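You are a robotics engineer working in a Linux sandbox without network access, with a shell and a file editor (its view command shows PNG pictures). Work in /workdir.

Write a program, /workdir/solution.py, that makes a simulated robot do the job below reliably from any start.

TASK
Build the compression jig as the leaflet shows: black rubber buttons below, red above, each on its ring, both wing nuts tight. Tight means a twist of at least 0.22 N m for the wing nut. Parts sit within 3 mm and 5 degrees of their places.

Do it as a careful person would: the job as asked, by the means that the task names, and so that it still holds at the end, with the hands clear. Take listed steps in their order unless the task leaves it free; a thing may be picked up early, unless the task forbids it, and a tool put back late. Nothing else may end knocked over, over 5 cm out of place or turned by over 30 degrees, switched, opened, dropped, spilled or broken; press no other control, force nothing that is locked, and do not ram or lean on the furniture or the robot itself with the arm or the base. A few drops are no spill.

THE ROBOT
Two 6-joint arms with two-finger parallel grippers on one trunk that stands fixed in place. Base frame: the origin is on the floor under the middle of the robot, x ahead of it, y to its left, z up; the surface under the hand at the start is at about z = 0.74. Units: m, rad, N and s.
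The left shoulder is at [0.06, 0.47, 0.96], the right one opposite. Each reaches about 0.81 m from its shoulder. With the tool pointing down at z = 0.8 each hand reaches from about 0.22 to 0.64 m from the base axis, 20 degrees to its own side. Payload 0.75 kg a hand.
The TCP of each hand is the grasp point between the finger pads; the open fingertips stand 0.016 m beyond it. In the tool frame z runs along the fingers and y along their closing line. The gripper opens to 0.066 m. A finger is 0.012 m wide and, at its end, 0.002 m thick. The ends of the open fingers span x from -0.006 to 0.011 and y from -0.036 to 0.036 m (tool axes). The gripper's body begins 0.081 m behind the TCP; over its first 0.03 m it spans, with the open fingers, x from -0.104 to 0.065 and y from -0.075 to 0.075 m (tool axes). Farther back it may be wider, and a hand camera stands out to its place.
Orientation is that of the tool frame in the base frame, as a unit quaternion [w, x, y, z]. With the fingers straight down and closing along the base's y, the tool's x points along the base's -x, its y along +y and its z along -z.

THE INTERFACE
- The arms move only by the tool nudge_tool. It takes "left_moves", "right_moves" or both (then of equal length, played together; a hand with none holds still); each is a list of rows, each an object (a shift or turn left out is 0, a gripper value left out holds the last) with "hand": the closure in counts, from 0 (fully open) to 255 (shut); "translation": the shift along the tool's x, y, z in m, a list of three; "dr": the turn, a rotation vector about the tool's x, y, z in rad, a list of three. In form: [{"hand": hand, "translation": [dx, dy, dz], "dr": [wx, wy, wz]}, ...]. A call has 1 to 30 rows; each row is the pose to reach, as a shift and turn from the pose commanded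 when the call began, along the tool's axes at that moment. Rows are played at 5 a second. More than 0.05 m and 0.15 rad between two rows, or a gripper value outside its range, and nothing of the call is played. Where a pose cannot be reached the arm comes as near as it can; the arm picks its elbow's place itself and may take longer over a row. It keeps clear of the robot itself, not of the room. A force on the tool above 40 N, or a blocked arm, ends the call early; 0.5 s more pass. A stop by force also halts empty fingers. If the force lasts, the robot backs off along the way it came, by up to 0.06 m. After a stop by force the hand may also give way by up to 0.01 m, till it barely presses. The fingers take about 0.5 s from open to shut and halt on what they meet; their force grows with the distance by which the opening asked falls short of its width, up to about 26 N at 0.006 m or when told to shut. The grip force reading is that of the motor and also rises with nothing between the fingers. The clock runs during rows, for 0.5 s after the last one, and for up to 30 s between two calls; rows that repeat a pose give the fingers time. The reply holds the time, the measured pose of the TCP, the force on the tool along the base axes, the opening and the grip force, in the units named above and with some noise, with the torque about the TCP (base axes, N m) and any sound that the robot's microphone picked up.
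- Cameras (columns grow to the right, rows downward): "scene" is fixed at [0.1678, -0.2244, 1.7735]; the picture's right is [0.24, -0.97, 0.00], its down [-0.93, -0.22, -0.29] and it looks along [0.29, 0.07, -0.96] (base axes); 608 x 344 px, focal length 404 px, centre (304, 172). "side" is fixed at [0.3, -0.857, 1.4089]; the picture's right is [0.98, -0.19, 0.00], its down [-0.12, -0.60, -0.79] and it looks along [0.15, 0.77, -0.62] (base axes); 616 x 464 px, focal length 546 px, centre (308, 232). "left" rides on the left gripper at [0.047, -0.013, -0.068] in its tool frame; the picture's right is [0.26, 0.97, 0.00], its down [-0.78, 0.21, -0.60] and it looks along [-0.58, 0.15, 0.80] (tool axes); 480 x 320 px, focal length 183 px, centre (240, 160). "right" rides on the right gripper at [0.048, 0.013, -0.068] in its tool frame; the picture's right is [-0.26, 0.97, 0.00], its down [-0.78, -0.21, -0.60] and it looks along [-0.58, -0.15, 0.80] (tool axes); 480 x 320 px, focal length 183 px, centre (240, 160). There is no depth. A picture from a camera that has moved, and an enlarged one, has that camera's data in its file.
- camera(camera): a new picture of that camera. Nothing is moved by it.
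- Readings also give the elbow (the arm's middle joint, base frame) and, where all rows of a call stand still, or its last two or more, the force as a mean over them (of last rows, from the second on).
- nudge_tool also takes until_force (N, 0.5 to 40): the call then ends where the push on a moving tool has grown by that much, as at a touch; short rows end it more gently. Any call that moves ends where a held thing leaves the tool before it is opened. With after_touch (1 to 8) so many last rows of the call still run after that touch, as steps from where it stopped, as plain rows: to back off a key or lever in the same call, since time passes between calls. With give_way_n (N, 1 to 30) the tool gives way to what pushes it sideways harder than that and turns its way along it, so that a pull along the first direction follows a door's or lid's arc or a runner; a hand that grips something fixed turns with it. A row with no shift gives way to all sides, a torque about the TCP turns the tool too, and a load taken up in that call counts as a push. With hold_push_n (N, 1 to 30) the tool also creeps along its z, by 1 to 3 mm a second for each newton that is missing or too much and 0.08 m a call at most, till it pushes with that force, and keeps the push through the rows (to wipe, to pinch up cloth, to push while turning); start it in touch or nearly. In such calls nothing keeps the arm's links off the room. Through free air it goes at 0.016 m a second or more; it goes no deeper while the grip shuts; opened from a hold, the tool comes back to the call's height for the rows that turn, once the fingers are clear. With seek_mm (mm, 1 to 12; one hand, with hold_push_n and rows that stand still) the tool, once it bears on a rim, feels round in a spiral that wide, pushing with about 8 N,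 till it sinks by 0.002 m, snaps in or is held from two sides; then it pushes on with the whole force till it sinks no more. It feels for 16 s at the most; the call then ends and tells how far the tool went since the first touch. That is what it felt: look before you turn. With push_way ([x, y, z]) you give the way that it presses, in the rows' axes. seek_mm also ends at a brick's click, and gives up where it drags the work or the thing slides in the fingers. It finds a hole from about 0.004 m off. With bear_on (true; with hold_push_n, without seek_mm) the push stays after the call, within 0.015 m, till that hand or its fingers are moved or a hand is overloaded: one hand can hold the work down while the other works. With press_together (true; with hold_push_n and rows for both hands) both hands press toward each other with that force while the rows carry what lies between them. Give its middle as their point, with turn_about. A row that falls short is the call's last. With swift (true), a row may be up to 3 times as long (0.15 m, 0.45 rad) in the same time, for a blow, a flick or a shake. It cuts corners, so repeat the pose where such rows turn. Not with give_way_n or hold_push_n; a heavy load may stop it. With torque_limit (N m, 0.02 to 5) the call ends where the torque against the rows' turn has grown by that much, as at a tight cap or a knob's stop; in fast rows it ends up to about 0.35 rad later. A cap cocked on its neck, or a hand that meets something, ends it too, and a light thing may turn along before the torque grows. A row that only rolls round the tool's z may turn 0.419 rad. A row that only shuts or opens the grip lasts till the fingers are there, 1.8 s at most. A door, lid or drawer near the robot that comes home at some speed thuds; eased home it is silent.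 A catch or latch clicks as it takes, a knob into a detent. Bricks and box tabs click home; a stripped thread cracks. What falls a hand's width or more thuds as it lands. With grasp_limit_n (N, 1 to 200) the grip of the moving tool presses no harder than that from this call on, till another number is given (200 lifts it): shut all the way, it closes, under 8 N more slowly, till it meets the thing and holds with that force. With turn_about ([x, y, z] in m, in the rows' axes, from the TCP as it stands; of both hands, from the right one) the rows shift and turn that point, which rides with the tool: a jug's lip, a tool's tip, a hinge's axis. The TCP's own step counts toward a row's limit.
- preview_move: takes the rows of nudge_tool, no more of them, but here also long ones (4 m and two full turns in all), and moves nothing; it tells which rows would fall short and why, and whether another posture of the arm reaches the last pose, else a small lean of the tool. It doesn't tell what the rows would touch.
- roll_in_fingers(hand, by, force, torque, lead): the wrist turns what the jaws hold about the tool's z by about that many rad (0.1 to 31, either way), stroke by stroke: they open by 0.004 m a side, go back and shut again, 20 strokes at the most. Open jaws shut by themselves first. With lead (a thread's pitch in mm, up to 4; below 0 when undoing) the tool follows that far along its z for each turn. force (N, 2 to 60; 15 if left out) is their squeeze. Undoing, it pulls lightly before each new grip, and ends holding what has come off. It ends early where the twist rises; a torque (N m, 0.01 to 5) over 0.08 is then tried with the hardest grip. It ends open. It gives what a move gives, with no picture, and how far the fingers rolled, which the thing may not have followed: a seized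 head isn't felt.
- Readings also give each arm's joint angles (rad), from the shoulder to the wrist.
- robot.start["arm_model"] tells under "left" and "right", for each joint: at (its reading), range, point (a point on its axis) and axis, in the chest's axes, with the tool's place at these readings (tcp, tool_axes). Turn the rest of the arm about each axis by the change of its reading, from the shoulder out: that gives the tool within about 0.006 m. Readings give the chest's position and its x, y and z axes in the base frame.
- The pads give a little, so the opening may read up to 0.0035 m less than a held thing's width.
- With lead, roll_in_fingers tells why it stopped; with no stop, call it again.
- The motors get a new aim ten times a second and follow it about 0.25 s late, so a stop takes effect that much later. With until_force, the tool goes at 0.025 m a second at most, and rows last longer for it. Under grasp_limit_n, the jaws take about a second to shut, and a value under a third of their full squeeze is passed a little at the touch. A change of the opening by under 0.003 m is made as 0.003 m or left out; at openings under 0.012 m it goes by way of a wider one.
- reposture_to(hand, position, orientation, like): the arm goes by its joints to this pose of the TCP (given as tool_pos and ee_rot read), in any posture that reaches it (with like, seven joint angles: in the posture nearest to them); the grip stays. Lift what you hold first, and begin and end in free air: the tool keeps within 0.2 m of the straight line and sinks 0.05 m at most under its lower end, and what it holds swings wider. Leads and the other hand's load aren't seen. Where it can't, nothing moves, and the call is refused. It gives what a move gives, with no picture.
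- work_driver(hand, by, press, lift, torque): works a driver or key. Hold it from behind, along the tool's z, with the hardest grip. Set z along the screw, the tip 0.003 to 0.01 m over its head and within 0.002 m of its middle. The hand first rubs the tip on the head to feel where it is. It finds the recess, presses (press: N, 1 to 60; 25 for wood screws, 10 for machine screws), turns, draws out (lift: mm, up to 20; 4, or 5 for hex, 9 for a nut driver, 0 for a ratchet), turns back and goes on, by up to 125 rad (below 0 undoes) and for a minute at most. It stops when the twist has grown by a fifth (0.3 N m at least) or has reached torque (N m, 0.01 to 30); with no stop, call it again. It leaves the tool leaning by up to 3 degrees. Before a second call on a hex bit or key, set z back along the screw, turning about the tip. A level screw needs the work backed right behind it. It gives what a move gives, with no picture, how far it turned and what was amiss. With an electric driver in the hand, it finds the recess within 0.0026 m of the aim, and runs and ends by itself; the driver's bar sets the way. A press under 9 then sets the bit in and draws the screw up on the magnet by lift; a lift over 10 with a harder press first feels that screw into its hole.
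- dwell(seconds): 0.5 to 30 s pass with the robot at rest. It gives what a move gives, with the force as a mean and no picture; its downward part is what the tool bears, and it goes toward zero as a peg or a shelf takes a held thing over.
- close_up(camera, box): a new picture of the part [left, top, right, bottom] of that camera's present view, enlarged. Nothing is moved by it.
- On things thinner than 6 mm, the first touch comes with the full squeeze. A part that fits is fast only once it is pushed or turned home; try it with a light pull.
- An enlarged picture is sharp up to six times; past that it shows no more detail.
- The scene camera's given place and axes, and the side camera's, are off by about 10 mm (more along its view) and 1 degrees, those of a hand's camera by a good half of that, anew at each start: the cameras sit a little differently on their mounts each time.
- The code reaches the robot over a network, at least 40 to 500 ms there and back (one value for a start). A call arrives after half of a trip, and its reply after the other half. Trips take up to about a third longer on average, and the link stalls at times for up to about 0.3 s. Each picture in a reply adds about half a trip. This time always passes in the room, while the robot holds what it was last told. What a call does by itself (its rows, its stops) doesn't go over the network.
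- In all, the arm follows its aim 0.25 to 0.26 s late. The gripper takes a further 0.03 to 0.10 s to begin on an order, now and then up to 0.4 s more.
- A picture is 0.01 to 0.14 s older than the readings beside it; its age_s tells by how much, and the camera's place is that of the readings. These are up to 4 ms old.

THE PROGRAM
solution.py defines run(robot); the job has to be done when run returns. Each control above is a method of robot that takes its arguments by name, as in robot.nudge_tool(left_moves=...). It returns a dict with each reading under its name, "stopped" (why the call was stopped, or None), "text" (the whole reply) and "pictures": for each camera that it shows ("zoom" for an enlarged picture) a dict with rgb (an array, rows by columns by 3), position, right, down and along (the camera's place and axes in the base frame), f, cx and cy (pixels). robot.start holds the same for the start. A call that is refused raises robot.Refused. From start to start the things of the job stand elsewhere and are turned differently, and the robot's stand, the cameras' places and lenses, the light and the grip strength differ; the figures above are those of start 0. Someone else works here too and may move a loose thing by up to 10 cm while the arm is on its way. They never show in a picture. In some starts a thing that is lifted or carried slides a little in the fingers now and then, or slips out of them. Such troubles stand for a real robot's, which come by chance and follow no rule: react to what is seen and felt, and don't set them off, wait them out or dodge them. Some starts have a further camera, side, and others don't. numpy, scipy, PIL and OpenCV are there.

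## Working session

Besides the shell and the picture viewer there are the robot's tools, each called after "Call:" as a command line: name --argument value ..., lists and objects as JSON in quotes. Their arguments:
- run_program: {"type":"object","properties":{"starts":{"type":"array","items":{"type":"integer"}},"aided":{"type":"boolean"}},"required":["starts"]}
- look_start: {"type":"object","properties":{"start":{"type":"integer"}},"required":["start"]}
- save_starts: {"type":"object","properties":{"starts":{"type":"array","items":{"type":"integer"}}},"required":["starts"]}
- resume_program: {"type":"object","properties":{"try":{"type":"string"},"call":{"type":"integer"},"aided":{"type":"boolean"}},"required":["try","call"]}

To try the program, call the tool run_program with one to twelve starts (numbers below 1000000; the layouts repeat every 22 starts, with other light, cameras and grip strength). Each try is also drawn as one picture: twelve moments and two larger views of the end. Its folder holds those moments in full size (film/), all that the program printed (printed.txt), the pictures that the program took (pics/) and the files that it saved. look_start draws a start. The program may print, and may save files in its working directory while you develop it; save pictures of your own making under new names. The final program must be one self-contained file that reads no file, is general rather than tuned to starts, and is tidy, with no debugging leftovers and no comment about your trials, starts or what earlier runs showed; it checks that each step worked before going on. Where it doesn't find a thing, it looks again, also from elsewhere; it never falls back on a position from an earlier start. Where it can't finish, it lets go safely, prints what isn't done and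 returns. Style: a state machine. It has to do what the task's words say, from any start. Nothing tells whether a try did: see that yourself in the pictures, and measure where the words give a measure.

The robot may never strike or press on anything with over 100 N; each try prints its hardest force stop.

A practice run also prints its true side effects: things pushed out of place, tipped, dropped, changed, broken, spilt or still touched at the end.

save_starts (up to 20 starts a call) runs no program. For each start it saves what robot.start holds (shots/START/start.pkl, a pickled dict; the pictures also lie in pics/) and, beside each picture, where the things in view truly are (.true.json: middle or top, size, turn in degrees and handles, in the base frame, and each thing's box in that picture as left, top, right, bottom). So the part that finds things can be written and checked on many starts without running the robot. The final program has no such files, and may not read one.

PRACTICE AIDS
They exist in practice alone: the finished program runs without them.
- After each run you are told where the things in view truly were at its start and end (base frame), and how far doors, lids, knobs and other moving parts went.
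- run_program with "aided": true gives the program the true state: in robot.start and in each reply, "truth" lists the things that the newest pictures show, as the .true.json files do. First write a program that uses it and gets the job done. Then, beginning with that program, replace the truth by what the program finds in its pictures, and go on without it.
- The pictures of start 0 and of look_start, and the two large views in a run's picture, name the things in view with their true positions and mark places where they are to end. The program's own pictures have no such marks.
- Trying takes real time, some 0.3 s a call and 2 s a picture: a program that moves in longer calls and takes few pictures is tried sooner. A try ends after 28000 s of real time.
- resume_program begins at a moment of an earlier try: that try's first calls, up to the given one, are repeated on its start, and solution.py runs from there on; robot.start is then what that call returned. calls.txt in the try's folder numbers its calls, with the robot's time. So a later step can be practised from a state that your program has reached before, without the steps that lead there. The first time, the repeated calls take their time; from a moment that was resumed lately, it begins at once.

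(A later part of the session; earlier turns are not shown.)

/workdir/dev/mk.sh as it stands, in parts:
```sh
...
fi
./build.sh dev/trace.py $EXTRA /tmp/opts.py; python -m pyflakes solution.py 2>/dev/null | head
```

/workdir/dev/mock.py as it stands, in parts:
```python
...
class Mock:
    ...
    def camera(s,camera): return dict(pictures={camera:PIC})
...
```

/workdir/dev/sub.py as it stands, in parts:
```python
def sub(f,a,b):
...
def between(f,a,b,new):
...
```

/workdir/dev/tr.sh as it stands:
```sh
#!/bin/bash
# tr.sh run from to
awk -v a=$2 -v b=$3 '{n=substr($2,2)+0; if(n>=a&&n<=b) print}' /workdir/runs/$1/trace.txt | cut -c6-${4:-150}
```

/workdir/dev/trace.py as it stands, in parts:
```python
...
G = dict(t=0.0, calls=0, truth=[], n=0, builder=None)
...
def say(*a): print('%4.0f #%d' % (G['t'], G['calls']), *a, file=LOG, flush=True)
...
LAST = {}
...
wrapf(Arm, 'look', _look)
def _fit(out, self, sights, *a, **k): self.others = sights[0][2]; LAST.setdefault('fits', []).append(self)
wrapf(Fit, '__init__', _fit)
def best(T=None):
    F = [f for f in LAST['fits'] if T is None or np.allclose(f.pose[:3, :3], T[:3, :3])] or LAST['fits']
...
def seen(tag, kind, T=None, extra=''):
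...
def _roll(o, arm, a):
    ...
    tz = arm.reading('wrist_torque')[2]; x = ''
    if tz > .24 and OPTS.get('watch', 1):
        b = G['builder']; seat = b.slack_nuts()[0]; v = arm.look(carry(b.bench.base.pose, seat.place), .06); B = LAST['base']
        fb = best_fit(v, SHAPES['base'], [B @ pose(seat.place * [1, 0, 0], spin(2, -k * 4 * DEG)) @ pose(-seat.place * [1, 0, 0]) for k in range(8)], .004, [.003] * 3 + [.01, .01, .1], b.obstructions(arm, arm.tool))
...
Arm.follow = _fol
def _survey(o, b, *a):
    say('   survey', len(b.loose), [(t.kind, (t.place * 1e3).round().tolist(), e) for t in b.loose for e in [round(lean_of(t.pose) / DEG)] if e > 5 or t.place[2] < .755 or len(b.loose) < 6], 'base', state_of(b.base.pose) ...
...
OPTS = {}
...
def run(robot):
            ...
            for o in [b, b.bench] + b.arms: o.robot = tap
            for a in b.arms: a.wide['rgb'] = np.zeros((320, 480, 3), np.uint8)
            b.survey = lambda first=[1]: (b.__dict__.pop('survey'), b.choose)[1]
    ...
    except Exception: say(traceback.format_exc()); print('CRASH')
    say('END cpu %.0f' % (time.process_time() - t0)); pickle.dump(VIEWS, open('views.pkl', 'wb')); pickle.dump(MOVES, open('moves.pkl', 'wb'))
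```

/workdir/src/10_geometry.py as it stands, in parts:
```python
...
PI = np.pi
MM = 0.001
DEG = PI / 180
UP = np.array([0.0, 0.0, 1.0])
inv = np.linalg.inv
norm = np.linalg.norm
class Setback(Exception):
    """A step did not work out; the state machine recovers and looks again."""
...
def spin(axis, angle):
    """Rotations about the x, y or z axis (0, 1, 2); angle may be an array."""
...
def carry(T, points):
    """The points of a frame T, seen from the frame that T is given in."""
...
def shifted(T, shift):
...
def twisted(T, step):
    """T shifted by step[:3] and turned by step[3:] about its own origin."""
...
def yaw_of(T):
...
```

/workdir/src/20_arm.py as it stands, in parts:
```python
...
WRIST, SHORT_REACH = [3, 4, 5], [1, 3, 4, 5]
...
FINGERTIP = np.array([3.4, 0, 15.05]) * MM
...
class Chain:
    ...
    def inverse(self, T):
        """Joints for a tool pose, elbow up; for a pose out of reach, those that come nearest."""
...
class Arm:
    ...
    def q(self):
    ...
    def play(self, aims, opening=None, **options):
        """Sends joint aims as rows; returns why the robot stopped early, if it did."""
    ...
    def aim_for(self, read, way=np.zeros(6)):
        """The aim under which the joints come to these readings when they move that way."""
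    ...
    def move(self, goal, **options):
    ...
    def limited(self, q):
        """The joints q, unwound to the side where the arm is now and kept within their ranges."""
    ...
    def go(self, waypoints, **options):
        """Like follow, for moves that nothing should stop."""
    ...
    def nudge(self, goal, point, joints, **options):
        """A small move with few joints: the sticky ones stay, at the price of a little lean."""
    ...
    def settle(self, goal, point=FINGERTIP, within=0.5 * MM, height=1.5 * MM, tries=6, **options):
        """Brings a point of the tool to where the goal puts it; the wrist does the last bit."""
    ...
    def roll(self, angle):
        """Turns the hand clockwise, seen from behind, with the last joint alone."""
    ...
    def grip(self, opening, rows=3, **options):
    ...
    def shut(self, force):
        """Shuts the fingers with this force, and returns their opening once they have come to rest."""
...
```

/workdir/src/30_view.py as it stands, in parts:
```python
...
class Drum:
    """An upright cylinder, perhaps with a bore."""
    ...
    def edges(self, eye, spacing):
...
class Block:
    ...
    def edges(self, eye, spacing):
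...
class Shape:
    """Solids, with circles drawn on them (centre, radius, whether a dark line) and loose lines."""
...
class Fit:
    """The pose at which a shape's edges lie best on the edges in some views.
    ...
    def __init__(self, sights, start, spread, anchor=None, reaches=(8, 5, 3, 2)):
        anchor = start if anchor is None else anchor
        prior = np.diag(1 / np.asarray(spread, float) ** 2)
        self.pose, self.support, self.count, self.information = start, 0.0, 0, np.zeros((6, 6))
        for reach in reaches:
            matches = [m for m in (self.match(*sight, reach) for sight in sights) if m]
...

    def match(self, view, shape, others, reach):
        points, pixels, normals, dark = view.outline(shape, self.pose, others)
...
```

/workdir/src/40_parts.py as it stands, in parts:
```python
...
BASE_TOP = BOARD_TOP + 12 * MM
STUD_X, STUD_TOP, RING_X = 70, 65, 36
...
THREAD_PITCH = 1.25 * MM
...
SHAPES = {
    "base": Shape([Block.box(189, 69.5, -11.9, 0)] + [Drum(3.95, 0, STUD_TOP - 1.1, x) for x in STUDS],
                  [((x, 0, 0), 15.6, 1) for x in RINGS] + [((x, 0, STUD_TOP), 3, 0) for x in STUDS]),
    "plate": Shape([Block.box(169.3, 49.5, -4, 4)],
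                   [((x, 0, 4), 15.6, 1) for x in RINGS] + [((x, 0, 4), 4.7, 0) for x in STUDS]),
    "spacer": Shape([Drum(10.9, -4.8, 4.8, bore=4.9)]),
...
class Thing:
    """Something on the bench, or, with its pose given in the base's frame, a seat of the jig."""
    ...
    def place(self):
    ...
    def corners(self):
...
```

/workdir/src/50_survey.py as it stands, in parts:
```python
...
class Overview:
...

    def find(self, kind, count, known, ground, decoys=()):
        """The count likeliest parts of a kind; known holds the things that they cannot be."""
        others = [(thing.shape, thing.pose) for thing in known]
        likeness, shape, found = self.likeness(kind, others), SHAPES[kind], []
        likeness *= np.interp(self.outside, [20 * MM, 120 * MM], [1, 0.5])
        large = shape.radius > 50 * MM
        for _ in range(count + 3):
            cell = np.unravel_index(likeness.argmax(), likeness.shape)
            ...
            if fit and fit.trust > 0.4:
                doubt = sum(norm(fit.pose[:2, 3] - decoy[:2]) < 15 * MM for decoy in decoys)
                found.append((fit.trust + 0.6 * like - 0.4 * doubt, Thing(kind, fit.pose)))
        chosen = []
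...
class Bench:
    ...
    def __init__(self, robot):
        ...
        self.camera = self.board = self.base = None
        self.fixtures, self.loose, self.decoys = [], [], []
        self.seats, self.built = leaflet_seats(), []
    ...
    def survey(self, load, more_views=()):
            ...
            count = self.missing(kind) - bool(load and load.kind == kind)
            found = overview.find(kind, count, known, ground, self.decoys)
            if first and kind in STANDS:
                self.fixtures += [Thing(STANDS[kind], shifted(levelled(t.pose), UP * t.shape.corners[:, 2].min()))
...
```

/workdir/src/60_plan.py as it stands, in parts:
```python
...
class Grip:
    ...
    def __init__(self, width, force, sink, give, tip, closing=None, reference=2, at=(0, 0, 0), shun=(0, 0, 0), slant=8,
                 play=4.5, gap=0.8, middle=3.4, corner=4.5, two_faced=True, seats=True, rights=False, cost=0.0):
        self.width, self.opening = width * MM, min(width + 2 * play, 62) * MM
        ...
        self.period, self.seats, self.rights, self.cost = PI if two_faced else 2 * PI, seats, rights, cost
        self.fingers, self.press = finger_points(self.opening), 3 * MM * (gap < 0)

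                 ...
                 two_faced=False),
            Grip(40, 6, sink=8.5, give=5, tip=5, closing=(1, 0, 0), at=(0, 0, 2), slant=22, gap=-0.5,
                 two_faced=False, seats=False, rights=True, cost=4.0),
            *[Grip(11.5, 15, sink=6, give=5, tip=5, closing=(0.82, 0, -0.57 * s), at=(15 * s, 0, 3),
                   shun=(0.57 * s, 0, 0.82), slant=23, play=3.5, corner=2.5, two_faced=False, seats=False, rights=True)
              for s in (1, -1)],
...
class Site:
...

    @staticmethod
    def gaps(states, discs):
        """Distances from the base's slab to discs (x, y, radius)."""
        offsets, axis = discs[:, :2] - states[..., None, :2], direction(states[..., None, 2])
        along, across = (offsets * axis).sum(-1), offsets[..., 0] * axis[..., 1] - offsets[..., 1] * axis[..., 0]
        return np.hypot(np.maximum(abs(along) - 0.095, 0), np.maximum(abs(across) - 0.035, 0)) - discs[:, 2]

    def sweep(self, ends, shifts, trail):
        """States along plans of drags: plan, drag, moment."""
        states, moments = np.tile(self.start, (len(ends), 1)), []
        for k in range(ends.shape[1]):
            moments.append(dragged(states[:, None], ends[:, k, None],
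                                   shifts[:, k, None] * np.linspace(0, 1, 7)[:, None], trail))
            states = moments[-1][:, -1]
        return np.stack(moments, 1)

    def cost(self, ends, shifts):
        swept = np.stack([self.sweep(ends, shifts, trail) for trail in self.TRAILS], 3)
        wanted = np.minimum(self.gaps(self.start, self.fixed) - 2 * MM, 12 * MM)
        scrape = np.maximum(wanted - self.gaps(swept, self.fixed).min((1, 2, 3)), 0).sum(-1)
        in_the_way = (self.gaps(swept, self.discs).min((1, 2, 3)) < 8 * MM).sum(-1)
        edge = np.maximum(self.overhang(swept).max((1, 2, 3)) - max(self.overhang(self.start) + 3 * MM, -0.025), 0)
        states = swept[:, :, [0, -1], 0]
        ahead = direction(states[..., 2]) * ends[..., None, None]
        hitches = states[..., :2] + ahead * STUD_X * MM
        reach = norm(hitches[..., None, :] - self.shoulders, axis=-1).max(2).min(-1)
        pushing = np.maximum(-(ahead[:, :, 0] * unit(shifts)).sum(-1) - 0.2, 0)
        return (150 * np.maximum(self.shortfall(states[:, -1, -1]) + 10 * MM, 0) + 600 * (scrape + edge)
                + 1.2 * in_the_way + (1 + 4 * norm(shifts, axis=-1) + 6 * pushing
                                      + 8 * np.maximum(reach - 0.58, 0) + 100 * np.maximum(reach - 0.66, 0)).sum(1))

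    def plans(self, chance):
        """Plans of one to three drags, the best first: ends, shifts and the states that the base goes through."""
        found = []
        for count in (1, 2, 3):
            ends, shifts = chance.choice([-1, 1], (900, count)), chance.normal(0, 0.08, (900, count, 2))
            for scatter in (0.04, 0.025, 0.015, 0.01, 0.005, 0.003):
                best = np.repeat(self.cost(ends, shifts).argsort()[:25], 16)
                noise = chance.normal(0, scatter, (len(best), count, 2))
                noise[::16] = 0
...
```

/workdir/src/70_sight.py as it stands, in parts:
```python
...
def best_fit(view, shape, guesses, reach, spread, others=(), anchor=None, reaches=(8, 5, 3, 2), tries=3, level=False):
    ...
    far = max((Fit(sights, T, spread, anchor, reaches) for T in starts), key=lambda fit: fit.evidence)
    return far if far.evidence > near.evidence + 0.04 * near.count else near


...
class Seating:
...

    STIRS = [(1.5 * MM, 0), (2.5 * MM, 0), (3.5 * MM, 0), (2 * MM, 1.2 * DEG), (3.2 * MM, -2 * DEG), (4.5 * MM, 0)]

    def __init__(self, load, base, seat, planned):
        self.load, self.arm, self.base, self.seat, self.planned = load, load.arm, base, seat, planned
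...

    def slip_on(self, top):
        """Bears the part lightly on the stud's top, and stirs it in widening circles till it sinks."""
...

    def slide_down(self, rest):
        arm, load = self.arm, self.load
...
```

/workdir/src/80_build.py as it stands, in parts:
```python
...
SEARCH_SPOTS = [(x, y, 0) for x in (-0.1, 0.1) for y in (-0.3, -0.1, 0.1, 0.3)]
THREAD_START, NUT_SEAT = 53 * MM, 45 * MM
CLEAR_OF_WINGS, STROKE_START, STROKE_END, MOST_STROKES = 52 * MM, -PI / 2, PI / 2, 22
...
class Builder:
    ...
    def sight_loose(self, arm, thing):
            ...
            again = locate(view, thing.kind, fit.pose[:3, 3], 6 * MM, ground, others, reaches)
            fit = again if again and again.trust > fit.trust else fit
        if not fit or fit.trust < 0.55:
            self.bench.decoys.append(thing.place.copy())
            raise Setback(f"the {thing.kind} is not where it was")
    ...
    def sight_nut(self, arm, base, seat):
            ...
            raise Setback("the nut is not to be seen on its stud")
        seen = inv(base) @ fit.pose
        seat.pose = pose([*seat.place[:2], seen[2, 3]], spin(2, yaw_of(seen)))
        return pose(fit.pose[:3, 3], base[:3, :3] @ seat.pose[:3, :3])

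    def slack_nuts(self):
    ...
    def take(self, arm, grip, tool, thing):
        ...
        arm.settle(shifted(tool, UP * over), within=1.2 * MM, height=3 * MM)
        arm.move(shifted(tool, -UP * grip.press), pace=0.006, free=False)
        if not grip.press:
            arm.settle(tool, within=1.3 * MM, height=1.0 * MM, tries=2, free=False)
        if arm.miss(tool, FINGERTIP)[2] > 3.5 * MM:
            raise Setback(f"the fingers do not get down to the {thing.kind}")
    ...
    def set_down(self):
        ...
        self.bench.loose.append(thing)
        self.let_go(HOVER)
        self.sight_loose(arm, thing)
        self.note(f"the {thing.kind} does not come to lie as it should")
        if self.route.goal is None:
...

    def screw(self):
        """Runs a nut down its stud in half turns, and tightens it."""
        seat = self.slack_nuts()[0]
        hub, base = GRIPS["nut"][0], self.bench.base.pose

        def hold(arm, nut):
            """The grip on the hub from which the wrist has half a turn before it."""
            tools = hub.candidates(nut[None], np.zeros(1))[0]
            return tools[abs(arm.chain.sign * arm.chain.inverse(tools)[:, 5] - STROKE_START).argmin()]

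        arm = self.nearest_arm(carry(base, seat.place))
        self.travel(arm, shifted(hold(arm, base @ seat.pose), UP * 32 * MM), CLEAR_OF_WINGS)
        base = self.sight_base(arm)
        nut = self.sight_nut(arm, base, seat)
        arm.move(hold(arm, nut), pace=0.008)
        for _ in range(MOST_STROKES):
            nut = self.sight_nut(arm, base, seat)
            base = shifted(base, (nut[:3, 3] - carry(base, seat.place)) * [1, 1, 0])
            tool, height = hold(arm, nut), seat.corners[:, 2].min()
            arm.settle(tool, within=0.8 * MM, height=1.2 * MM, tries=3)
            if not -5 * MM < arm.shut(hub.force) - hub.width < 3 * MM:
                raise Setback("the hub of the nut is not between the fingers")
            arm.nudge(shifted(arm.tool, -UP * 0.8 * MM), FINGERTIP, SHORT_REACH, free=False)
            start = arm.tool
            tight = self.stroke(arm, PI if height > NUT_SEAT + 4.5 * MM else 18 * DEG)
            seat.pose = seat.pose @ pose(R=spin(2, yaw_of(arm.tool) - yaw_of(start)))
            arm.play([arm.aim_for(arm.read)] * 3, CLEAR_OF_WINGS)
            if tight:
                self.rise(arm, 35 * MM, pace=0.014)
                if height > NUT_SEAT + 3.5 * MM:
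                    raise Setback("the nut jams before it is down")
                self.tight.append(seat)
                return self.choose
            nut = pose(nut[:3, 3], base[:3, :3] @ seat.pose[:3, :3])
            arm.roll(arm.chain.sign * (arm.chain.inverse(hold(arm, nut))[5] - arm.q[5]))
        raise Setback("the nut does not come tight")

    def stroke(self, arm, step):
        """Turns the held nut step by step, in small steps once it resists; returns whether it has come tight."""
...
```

```bash
cd /workdir && for x in "025_start0 548 582" "025_start5 580 612" "025_start11 612 645"; do set -- $x; echo "== $1"; dev/tr.sh $1 $2 $3 | grep -v -E "RECOVER|SURVEY|CHOOSE|FETCH|SET_DOWN" | cut -c1-130; done; awk '($1>=553&&$1<=560)' runs/025_start0/full.txt | sed -E 's/ T \[[^]]*\]//' | cut -c1-80; awk '($1>=584&&$1<=590)' runs/025_start5/full.txt | sed -E 's/ T \[[^]]*\]//' | cut -c1-80; echo; grep -h -A4 -E "take nut .* grip [23]" runs/02[45]*/trace.txt | grep -E "take|shut" | sed -E 's/.*(grip . lean[-0-9]+).*/\1/; s/.*shut//' | paste - - | sort -k4 | tr -s ' ' | tr '\n' ';'
```

```text
== 025_start0
#549    base base trust0.88 [365.  -40.6 765.5] err[-6.  -1.6] yaw-1.0
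#550    seated nut trust0.86 off[-0.1 -0.2  0.8] err[-5.7 -0.6  2.9] tilt1/0
#552    loose nut trust0.79 [ 514.1 -231.   759.6] notruth
#552    take nut right grip 2 lean30 q [0.3 0.9 1.3 0.6 1.  1.2]
#555    settled [ 0.5 -0.   1.4  0.4  0.2 -0.1]
#558    settled [ 2.2  0.7  1.9  0.7 -0.9 -0.4]
#560    shut w0.0 miss [ 2.  -0.4  1.9]
#560 !! SETBACK the fingers have missed the nut
#570    survey 1 [('nut', [517.0, -226.0, 760.0], 89)] base [365.  -40.5   4. ]
#572    loose nut trust0.80 [ 517.  -226.   760.4] notruth
#572    take nut right grip 3 lean25 q [0.5 0.6 1.8 0.2 0.3 2.8]
#573    settled [ 0.6 -0.1  1.1 -0.  -0.3 -0.2]
#574    settled [ 0.2 -0.1  0.6 -0.2 -0.3  0.3]
#577    shut w10.1 miss [0.8 0.2 1. ]
#579    held nut trust0.79 H[10.7 10.5 19.9] pitch-61 w10.1 notruth
#579     lean-32 q [-0.   0.8  1.4  0.4  1.5 -2. ]
#582    held nut trust0.80 H[10.9 10.5 19.8] pitch-56 w10.1 notruth
== 025_start5
#580    seated washer trust0.81 off[-1.  -1.1  0.4] err[-9.5 -0.4  0.5] tilt0/0
#582    loose nut trust0.82 [ 622.3 -398.3  757.7] notruth
#584    loose nut trust0.80 [ 622.2 -398.6  755.5] notruth
#584    take nut right grip 2 lean15 q [ 0.2  1.1  0.8 -0.2  1.4 -1.1]
#585    settled [ 0.5  0.5  1.8 -0.  -0.2  0. ]
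#588    settled [ 0.5  0.3 -0.6 -0.1 -0.5 -0.2]
#590    shut w0.0 miss [-0.4  0.3  1. ]
#590 !! SETBACK the fingers have missed the nut
#600    survey 2 [('nut', [616.0, -401.0, 759.0], 81), ('nut', [508.0, -112.0, 760.0], 89)] base [372.  -47.1  -4.1]
#602    loose nut trust0.74 [ 508.6 -112.   758.7] err[-7.4  0.  -1.3] tilt90/90
#602    take nut right grip 3 lean20 q [0.5 1.1 0.8 0.3 1.4 1.2]
#606    settled [ 0.2 -0.2  0.9  0.2 -0.3 -0.1]
#607    settled [ 0.   0.2 -0.9 -0.   0.1  0.2]
#610    shut w10.6 miss [-2.3 -1.4 -3.6]
#612    held nut trust0.83 H[13.  10.3 13.5] pitch-71 w10.6 err[-6.8 -1.2 -1. ] tilt89/89
#612     lean-40 q [-0.1  1.   1.   0.6  1.7 -1.9]
== 025_start11
#613    base base trust0.84 [400.5 -56.1 764.7] err[-1.5  1.9] yaw0.3
#614    seated nut trust0.85 off[ 0.7  0.4 -0.1] err[-2.3  2.3  1.2] tilt1/0
#617    loose nut trust0.83 [322.9  52.9 762.3] notruth
#617    take nut left grip 2 lean15 q [1.  1.  1.  0.1 1.4 0.2]
#620    settled [-0.5  0.2  1.9 -0.1  0.4 -0.3]
#623    settled [ 1.1 -1.3  2.2  0.   0.4 -0.1]
#625    shut w0.0 miss [ 2.5 -3.2  3.8]
#625 !! SETBACK the fingers have missed the nut
#635    survey 1 [('nut', [321.0, 53.0, 760.0], 89)] base [401.9 -57.4 152.2]
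#638    loose nut trust0.77 [320.4  51.8 762.5] notruth
#638    take nut right grip 3 lean0 q [ 1.1  1.   0.8 -0.   1.3 -0. ]
#640    settled [-0.7  0.4 -1.4  0.1  0.6 -0.1]
#641    settled [ 0.  -1.3  1.  -0.2  0.2  0. ]
#644    shut w10.5 miss [ 0.4 -1.7 -0. ]
553 889.1 r 6 p [540.4, -244.5, 787.7] F [10.6, 2.7, -3.8] w 17.9 q [0.251, 0.81
554 890.5 r 4 p [537.3, -244.4, 788.2] F [-3.4, -0.7, -2.4] w 17.9 q [0.251, 0.8
555 892.0 r 4 p [539.1, -243.9, 788.5] F [7.0, 2.6, -1.9] w 17.9 q [0.251, 0.81,
556 894.0 r 7 p [536.9, -245.9, 767.2] F [-0.2, 0.2, -1.0] w 17.9 q [0.253, 0.84
557 895.4 r 4 p [539.3, -244.1, 770.2] F [-1.4, 0.9, -1.9] w 17.9 q [0.253, 0.83
558 896.8 r 4 p [540.6, -243.8, 770.2] F [7.8, 2.1, -1.8] w 17.9 q [0.253, 0.838
559 898.2 r 1 p [540.6, -244.7, 770.2] F [2.5, 0.5, -0.4] w 0.0 q [0.251, 0.838,
560 899.1 r 1 p [540.6, -244.7, 770.2] F [1.7, 0.1, -0.1] w 0.0 q [0.251, 0.838,
585 1118.1 r 6 p [619.9, -379.7, 788.5] F [7.9, 1.8, -1.2] w 17.8 q [0.216, 1.04
586 1120.4 r 7 p [616.9, -379.9, 769.0] F [-11.5, -2.0, -0.8] w 17.8 q [0.216, 1
587 1122.1 r 4 p [619.1, -380.6, 767.7] F [17.8, 3.8, -3.7] w 17.8 q [0.216, 1.0
588 1123.8 r 4 p [619.7, -380.0, 768.8] F [17.9, 2.8, -1.7] w 17.8 q [0.216, 1.0
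589 1125.4 r 1 p [618.4, -380.0, 770.3] F [-12.8, -4.0, 0.2] w 0.0 q [0.218, 1.0
590 1126.5 r 1 p [618.9, -380.0, 770.3] F [7.8, 1.3, -0.9] w 0.0 q [0.218, 1.068

grip 2 lean30	 w0.0 miss [ 2. -0.4 1.9];grip 2 lean15	 w0.0 miss [ 2.5 -3.2 3.8];grip 2 lean15	 w0.0 miss [-0.4 0.3 1. ];grip 3 lean-25	 w0.0 miss [0.6 2. 2.6];grip 3 lean-30	 w0.0 miss [1.1 1.4 1.9];grip 3 lean5	 w10.1 miss [-1.1 0. 0.6];grip 3 lean20	 w10.1 miss [0.7 0.2 1.6];grip 3 lean25	 w10.1 miss [0.8 0.2 1. ];grip 3 lean30	 w10.1 miss [1.9 0.3 0.9];grip 3 lean15	 w10.2 miss [-0.6 -0.1 0.8];grip 2 lean-45	 w10.2 miss [-2.3 -1.5 -2.2];grip 2 lean15	 w10.3 miss [-0.1 -0.1 -0.9];grip 3 lean-15	 w10.3 miss [1.5 0.3 0.5];grip 3 lean25	 w10.4 miss [ 0.3 -0.6 0.5];grip 2 lean-30	 w10.4 miss [ 1.1 -0.5 0.1];grip 2 lean-35	 w10.4 miss [-0.6 0.8 -1.2];grip 2 lean25	 w10.4 miss [-1. -0.2 0.5];grip 3 lean30	 w10.4 miss [-1.2 0.2 -2. ];grip 3 lean30	 w10.4 miss [0.9 1.5 0.8];grip 3 lean30	 w10.4 miss [1.2 0.5 0.5];grip 2 lean-30	 w10.4 miss [1.5 0.7 0.9];grip 3 lean0	 w10.5 miss [ 0.4 -1.7 -0. ];grip 3 lean30	 w10.5 miss [-0.1 -0.1 1.9];grip 3 lean30	 w10.5 miss [-0.4 -0.6 1.4];grip 3 lean25	 w10.5 miss [-0.5 0. 0.9];grip 3 lean-10	 w10.5 miss [-0.6 0.3 1.2];grip 3 lean-10	 w10.5 miss [-0.7 0.1 -2.1];grip 2 lean35	 w10.5 miss [-1.1 -1.5 -4.6];grip 3 lean30	 w10.6 miss [ 0.6 0.4 -0.8];grip 3 lean25	 w10.6 miss [ 1. -0.1 -1. ];grip 3 lean30	 w10.6 miss [ 1.5 1.7 -0. ];grip 3 lean20	 w10.6 miss [-2.3 -1.4 -3.6];grip 2 lean25	 w10.7 miss [0. 0.8 1. ];grip 2 lean35	 w9.9 miss [ 0.1 -0.4 0.5];grip 2 lean30	 w9.9 miss [-1.5 -0.5 -0.6];
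```

```bash
cd /workdir && python - <<'E'
import sys; sys.path.insert(0,'dev')
from sub import sub, between
# A: polishing
sub('src/30_view.py','''        anchor = start if anchor is None else anchor
        prior = np.diag(1 / np.asarray(spread, float) ** 2)
''','''        anchor = start if anchor is None else anchor
        self.task = sights, spread, anchor
        prior = np.diag(1 / np.asarray(spread, float) ** 2)
''')
sub('src/30_view.py','''    def match(self, view, shape, others, reach):''','''    def shaken(self):
        """This fit, or a better one close by: a fit may lock on the wrong one of two close edges."""
        sights, spread, anchor = self.task
        size, best = sights[0][1].radius, self
        jolts = np.diag(np.minimum([1.5 * MM] * 3 + [3 * MM / size] * 3, spread))[[0, 1, 3, 4, 5]]
        for _ in range(2):
            if 0.3 < best.trust < 0.8:
                starts = [twisted(best.pose, jolt) for jolt in np.vstack([np.zeros(6), jolts, -jolts])]
                best = max([best] + [Fit(sights, T, spread, anchor, (6, 4, 3, 2)) for T in starts],
                           key=lambda fit: fit.evidence)
        return best

    def match(self, view, shape, others, reach):''')
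sub('src/70_sight.py','''    return far if far.evidence > near.evidence + 0.04 * near.count else near
''','''    return (far if far.evidence > near.evidence + 0.04 * near.count else near).shaken()
''')
sub('src/80_build.py','''            fit = again if again and again.trust > fit.trust else fit
''','''            fit = again if again and again.trust > fit.trust else fit
        fit = fit and fit.shaken()
''')
# C: set_down
sub('src/80_build.py','''        self.let_go(HOVER)
        self.sight_loose(arm, thing)
''','''        self.let_go(HOVER)
''')
# G: deeper wing grip
sub('src/60_plan.py','play=4.5, gap=0.8, middle=3.4,','play=4.5, gap=0.8, press=0.0, middle=3.4,')
sub('src/60_plan.py','finger_points(self.opening), 3 * MM * (gap < 0)','finger_points(self.opening), press * MM')
sub('src/60_plan.py','slant=22, gap=-0.5,','slant=22, gap=-0.5, press=3,')
sub('src/60_plan.py','slant=23, play=3.5, corner=2.5, two_faced=False, seats=False, rights=True)','slant=23, play=3.5, press=1.7, corner=2.5,\n                   two_faced=False, seats=False, rights=True)')
sub('src/80_build.py','''        arm.move(shifted(tool, -UP * grip.press), pace=0.006, free=False)
        if not grip.press:
            arm.settle(tool, within=1.3 * MM, height=1.0 * MM, tries=2, free=False)
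''','''        low = shifted(tool, -UP * grip.press)
        arm.move(low, pace=0.006, free=False)
        arm.settle(low, within=1.3 * MM, height=1.0 * MM + grip.press / 2, tries=2, free=False)
        if arm.miss(tool, FINGERTIP)[2] > 1.5 * MM - grip.press / 2:
            arm.nudge(shifted(low, -UP * MM), FINGERTIP, SHORT_REACH, free=False)
''')
# E: hop search
sub('src/70_sight.py','''    STIRS = [(1.5 * MM, 0), (2.5 * MM, 0), (3.5 * MM, 0), (2 * MM, 1.2 * DEG), (3.2 * MM, -2 * DEG), (4.5 * MM, 0)]

''','')
between('src/70_sight.py','    def slip_on(self, top):','    def slide_down(self, rest):','''    @staticmethod
    def likeliest(failures):
        """Where the stud most likely is, from where it was seen, given the places at which the part did not sink."""
        spots = np.mgrid[-4:4.1:0.5, -4:4.1:0.5].reshape(2, -1).T * MM
        odds = np.exp(-(norm(spots, axis=1) / (2.5 * MM)) ** 2)
        for failure in failures:
            odds *= 1 - 0.8 * np.exp(-(norm(spots - failure, axis=1) / (1.4 * MM)) ** 2)
        return spots[odds.argmax()]

    def stir(self, goal, radius, twist):
        """Moves the part in a small circle while it bears on the stud."""
        angles, hub = np.arange(10) * PI / 4, pose(carry(goal, self.load.foot))
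        rounds = pose(radius * spin(2, angles)[..., 0], spin(2, twist * np.sin(1.6 * angles)))
        tools = np.vstack([hub @ rounds @ inv(hub) @ goal, [goal]])
        self.arm.go(self.arm.limited(self.arm.chain.inverse(tools)), pace=radius, free=False)

    def slip_on(self, top):
        """Bears the part lightly on the stud's top, at one likely place after another, till it sinks."""
        arm, load = self.arm, self.load
        heavy, failures, drift = load.kind == "plate", [], np.zeros(2)
        for attempt in range(6):
            self.offset[:2] = self.likeliest(failures) - drift
            arm.move(self.tool(top + 7 * MM), pace=0.01)
            if not load.sight(Thing("base", self.base)):
                raise Setback(f"the {load.kind} is not to be seen in the fingers")
            arm.settle(self.tool(top + 4 * MM), load.foot, within=(1.0 if heavy else 0.6) * MM, height=2.5 * MM, tries=4)
            goal = self.tool(top - (9 if heavy else 6) * MM)
            arm.nudge(goal, load.foot, SHORT_REACH, pace=0.0025, free=False)
            if self.is_on(top):
                return
            failures.append(self.miss()[:2])
            drift += (np.clip(failures[-1] - self.offset[:2], -2 * MM, 2 * MM) - drift) / (attempt + 1.5)
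            for radius in () if load.kind == "nut" else (2.5 * MM, 4 * MM):
                self.stir(goal, radius, heavy * (-1) ** attempt * radius / 0.12)
                if self.is_on(top):
                    return
        raise Setback(f"the {load.kind} does not go onto the stud")

''')
# B: clutter
sub('src/50_survey.py','''    def find(self, kind, count, known, ground, decoys=()):
        """The count likeliest parts of a kind; known holds the things that they cannot be."""
''','''    def clutter(self, kind, known):
        """A coarse map of the places beside the board where something other than the known things looks like a part."""
        alike = (self.likeness(kind, [(thing.shape, thing.pose) for thing in known]) > 0.1) & (self.outside > 12 * MM)
        return cv2.dilate(alike.astype(np.uint8), np.ones((13, 13), np.uint8))[::4, ::4] > 0

    def find(self, kind, count, known, ground, decoys=(), clutter=None):
        """The count likeliest parts of a kind; known holds the things that they cannot be."""
''')
sub('src/50_survey.py','''        large = shape.radius > 50 * MM
''','''        doubts = np.zeros(likeness.shape) if clutter is None else np.kron(clutter, np.ones((4, 4)))
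        likeness *= 1 - 0.6 * doubts
        large = shape.radius > 50 * MM
''')
sub('src/50_survey.py','''                doubt = sum(norm(fit.pose[:2, 3] - decoy[:2]) < 15 * MM for decoy in decoys)
                found.append((fit.trust + 0.6 * like - 0.4 * doubt, Thing(kind, fit.pose)))''','''                doubt = 2 * doubts[cell] + sum(norm(fit.pose[:2, 3] - decoy[:2]) < 15 * MM for decoy in decoys)
                found.append((fit.trust + 0.6 * like - 0.3 * doubt, Thing(kind, fit.pose)))''')
sub('src/50_survey.py','self.fixtures, self.loose, self.decoys = [], [], []','self.fixtures, self.loose, self.decoys, self.clutter = [], [], [], {}')
sub('src/50_survey.py','found = overview.find(kind, count, known, ground, self.decoys)\n','''found = overview.find(kind, count, known, ground, self.decoys, self.clutter.get(kind))
            if first:
                self.clutter[kind] = overview.clutter(kind, known + found)
''')
# D: even tightening
sub('src/40_parts.py','''    "plate": Shape(''','''    "stud": Shape([Drum(3.95, -12, -1.1)], [((0, 0, 0), 3, 0)]),
    "plate": Shape(''')
sub('src/80_build.py','''        seen = inv(base) @ fit.pose
        seat.pose = pose([*seat.place[:2], seen[2, 3]], spin(2, yaw_of(seen)))
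        return pose(fit.pose[:3, 3], base[:3, :3] @ seat.pose[:3, :3])
''','''        turn = spin(2, yaw_of(inv(base) @ fit.pose))
        nut = pose(fit.pose[:3, 3], base[:3, :3] @ turn)
        stud = max((Fit([(view, SHAPES["stud"], [(seat.shape, nut)])], nut @ pose(UP * rise * MM),
                        [0.2 * MM, 0.2 * MM, MM, 1e-3, 1e-3, 1e-3], reaches=(3, 2, 2)) for rise in np.arange(1.5, 14)),
                   key=lambda fit: fit.trust)
        height = STUD_TOP * MM - (inv(nut) @ stud.pose)[2, 3] if stud.trust > 0.65 else (inv(base) @ nut)[2, 3]
        seat.pose = pose([*seat.place[:2], height], turn)
        return nut
''')
between('src/80_build.py','    def screw(self):','    def stroke(self, arm, step):','''    def screw(self):
        """Turns the higher nut by half turns. Near their seats the two take turns, so that the plates stay level."""
        seat, *others = sorted(self.slack_nuts(), key=lambda seat: -seat.place[2])
        hub, base = GRIPS["nut"][0], self.bench.base.pose

        def hold(arm, nut):
            """The grip on the hub from which the wrist has half a turn before it."""
            tools = hub.candidates(nut[None], np.zeros(1))[0]
            return tools[abs(arm.chain.sign * arm.chain.inverse(tools)[:, 5] - STROKE_START).argmin()]

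        arm = self.nearest_arm(carry(base, seat.place))
        self.travel(arm, shifted(hold(arm, base @ seat.pose), UP * 32 * MM), CLEAR_OF_WINGS)
        base = self.sight_base(arm)
        nut = self.sight_nut(arm, base, seat)
        arm.move(hold(arm, nut), pace=0.008)
        for _ in range(MOST_STROKES):
            nut = self.sight_nut(arm, base, seat)
            base = shifted(base, nut[:3, 3] - carry(base, seat.place))
            height = seat.corners[:, 2].min()
            arm.settle(hold(arm, nut), within=0.8 * MM, height=1.2 * MM, tries=3)
            if not -5 * MM < arm.shut(hub.force) - hub.width < 3 * MM:
                raise Setback("the hub of the nut is not between the fingers")
            arm.nudge(shifted(arm.tool, -UP * 0.8 * MM), FINGERTIP, SHORT_REACH, free=False)
            start = arm.tool
            tight = self.stroke(arm, PI if height > NEARLY_DOWN else 18 * DEG)
            turned = (yaw_of(start) - yaw_of(arm.tool)) % (2 * PI)
            seat.pose = seat.pose @ pose(-UP * THREAD_PITCH * turned / (2 * PI), spin(2, -turned))
            arm.play([arm.aim_for(arm.read)] * 3, CLEAR_OF_WINGS)
            if tight or height < NEARLY_DOWN and any(other.place[2] > seat.place[2] for other in others):
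                self.rise(arm, 35 * MM, pace=0.014)
                if tight and height > NUT_SEAT + 3 * MM:
                    raise Setback("the nut jams before it is down")
                self.tight += [seat] * tight
                return self.choose
            arm.roll(arm.chain.sign * (arm.chain.inverse(hold(arm, base @ seat.pose))[5] - arm.q[5]))
        raise Setback("the nut does not come tight")

''')
sub('src/80_build.py','THREAD_START, NUT_SEAT = 53 * MM, 45 * MM','THREAD_START, NEARLY_DOWN, NUT_SEAT = 53 * MM, 47.2 * MM, 45 * MM')
sub('dev/trace.py',"b = G['builder']; seat = b.slack_nuts()[0];","b = G['builder']; seat = min(b.slack_nuts(), key=lambda s: norm(carry(b.bench.base.pose, s.place) - arm.tool[:3, 3]));")
sub('dev/trace.py',"def _fit(out, self, sights, *a, **k): self.others = sights[0][2]; LAST.setdefault('fits', []).append(self)","def _fit(out, self, sights, *a, **k):\n    self.others = sights[0][2]\n    if sights[0][1] is not SHAPES['stud']: LAST.setdefault('fits', []).append(self)")
sub('dev/trace.py',"            for a in b.arms: a.wide['rgb']","            b.bench.__dict__.setdefault('clutter', {})\n            for a in b.arms: a.wide['rgb']")
sub('dev/trace.py',"    if tz > .24 and OPTS","    if tz > .3 and OPTS")
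sub('dev/trace.py',"def _survey(o, b, *a):","""def _end(b):
    t = b.robot.camera(camera='scene').get('truth') or []; B = [x for x in t if x['name'].startswith('compression')]
    if B:
        T = inv(pose(B[0]['centre'][:2] + [BASE_TOP], spin(2, B[0]['yaw'] * DEG)))
        say('   FINAL', ' '.join('%s%s' % (x['name'][:3], (carry(T, np.array(x['centre'])) * 1e3).round().astype(int).tolist()) for x in t if x is not B[0]).replace(', ', ','))
def _survey(o, b, *a):""")
sub('dev/trace.py',"    say('END cpu","    try: _end(G['builder'])\n    except Exception: say(traceback.format_exc())\n    say('END cpu")
E
ls runs/025_start6/snap06*; grep -n "SCREW" runs/025_start6/trace.txt | head -2; sed -n '629,633p' runs/025_start6/calls.txt | cut -c1-150; time python dev/t_loose.py '025_start[458]' | cut -c1-700
```

```text
runs/025_start6/snap0631.pkl
411:1172 #631 SCREW
519:1460 #804 SCREW
629 1172.3 s nudge_tool
630 1172.7 s close_up
631 1173.2 s close_up
632 1177.9 s nudge_tool
633 1178.2 s close_up
025_start4 52:re 0.81 z0.6, 66:re 0.79 z1.3, 93:sp 0.88 z-0.1, 123:sp 0.80 z-0.0, 160:bl 0.95 z0.6, 186:bl 0.92 z1.6, 209:bl 0.95 z1.1, 244:pl 0.97 z0.9, 271:sp 0.90 z-0.1, 299:sp 0.79 z0.4, 328:re 0.94 z1.2, 356:re 0.93 z0.6, 379:re 0.93 z0.7, 406:re 0.70 z-0.9, 432:pl 0.97 z0.6, 465:wa 0.89 z-0.2, 494:wa 0.84 z-0.2, 518:nu 0.78 z0.6, 520:nu 0.81 z-0.0, 536:nu 0.82 z-1.4, 540:nu 0.53 z1.0, 552:nu 0.82 z-1.3 TILT88/0, 569:nu 0.85 z1.0, 571:nu 0.58 z1.4, 583:nu 0.39 z-15.0 TILT86/0, 595:nu 0.44 z-15.3 TILT52/0, 607:nu 0.68 z-3.4, 640:nu 0.36 z-14.7 TILT57/0, 652:nu 0.52 z1.5, 664:nu 0.42 z-13.3, 676:nu 0.32 z-14.9, 688:nu 0.47 z1.4, 700:nu 0.55 z-17.2, 712:nu 0.39 z-11.9
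025_start5 74:sp 0.87 z0.3, 106:sp 0.84 z-1.9, 131:bl 0.90 z-1.0, 157:bl 0.37 z9.3 TILT85/0, 169:bl 0.94 z-0.5, 202:bl 0.21 z1.7, 231:bl 0.84 z-0.1, 258:pl 0.97 z-0.1, 293:sp 0.90 z-0.1, 319:sp 0.64 z-1.7, 345:re 0.95 z-0.4, 372:re 0.88 z-0.5, 401:re 0.82 z-3.2, 434:re 0.75 z-0.9, 465:pl 0.98 z-0.1, 499:wa 0.64 z-0.5, 518:wa 0.83 z-1.0, 554:wa 0.67 z0.1, 582:nu 0.82 z-2.0, 584:nu 0.79 z-4.5, 602:nu 0.74 z-1.2, 619:nu 0.86 z-2.1, 621:nu 0.55 z-0.8, 649:nu 0.78 z-71.6 TILT85/0, 666:nu 0.52 z-63.7 TILT51/0, 678:nu 0.36 z-79.0 TILT80/0, 690:nu 0.78 z-68.6 TILT56/0, 692:nu 0.75 z-70.8 TILT59/0, 709:nu 0.89 z-67.6, 711:nu 0.79 z-65.6
025_start8 54:re 0.94 z-0.4, 67:re 0.92 z-0.1, 80:re 0.88 z-0.2, 96:re 0.95 z-0.6, 111:sp 0.86 z-1.0, 136:sp 0.88 z1.6, 163:bl 0.95 z-0.2, 185:bl 0.89 z-1.5, 209:bl 0.88 z0.0, 225:bl 0.95 z0.4, 227:bl 0.91 z-0.2, 254:pl 0.97 z2.9, 291:sp 0.77 z0.5, 318:sp 0.89 z1.4, 345:re 0.91 z-0.5, 369:re 0.89 z-0.0, 394:re 0.90 z-0.8, 423:pl 0.98 z3.3, 440:pl 0.97 z2.3, 477:wa 0.92 z-1.8, 504:wa 0.90 z-1.4, 528:nu 0.86 z2.1, 544:nu 0.85 z2.9 TILT2/90, 546:nu 0.82 z2.0 TILT1/90, 570:nu 0.83 z-2.0, 586:nu 0.88 z-2.4 TILT84/90, 588:nu 0.76 z-1.3, 605:nu 0.84 z-0.9, 609:nu 0.48 z-4.7, 698:nu 0.61 z1.0, 710:nu 0.39 z-15.7 TILT90/0, 722:nu 0.40 z-16.0 TILT57/0, 734:nu 0.83 z2.6
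real	0m19.223s
user	0m18.879s
sys	0m0.200s
```

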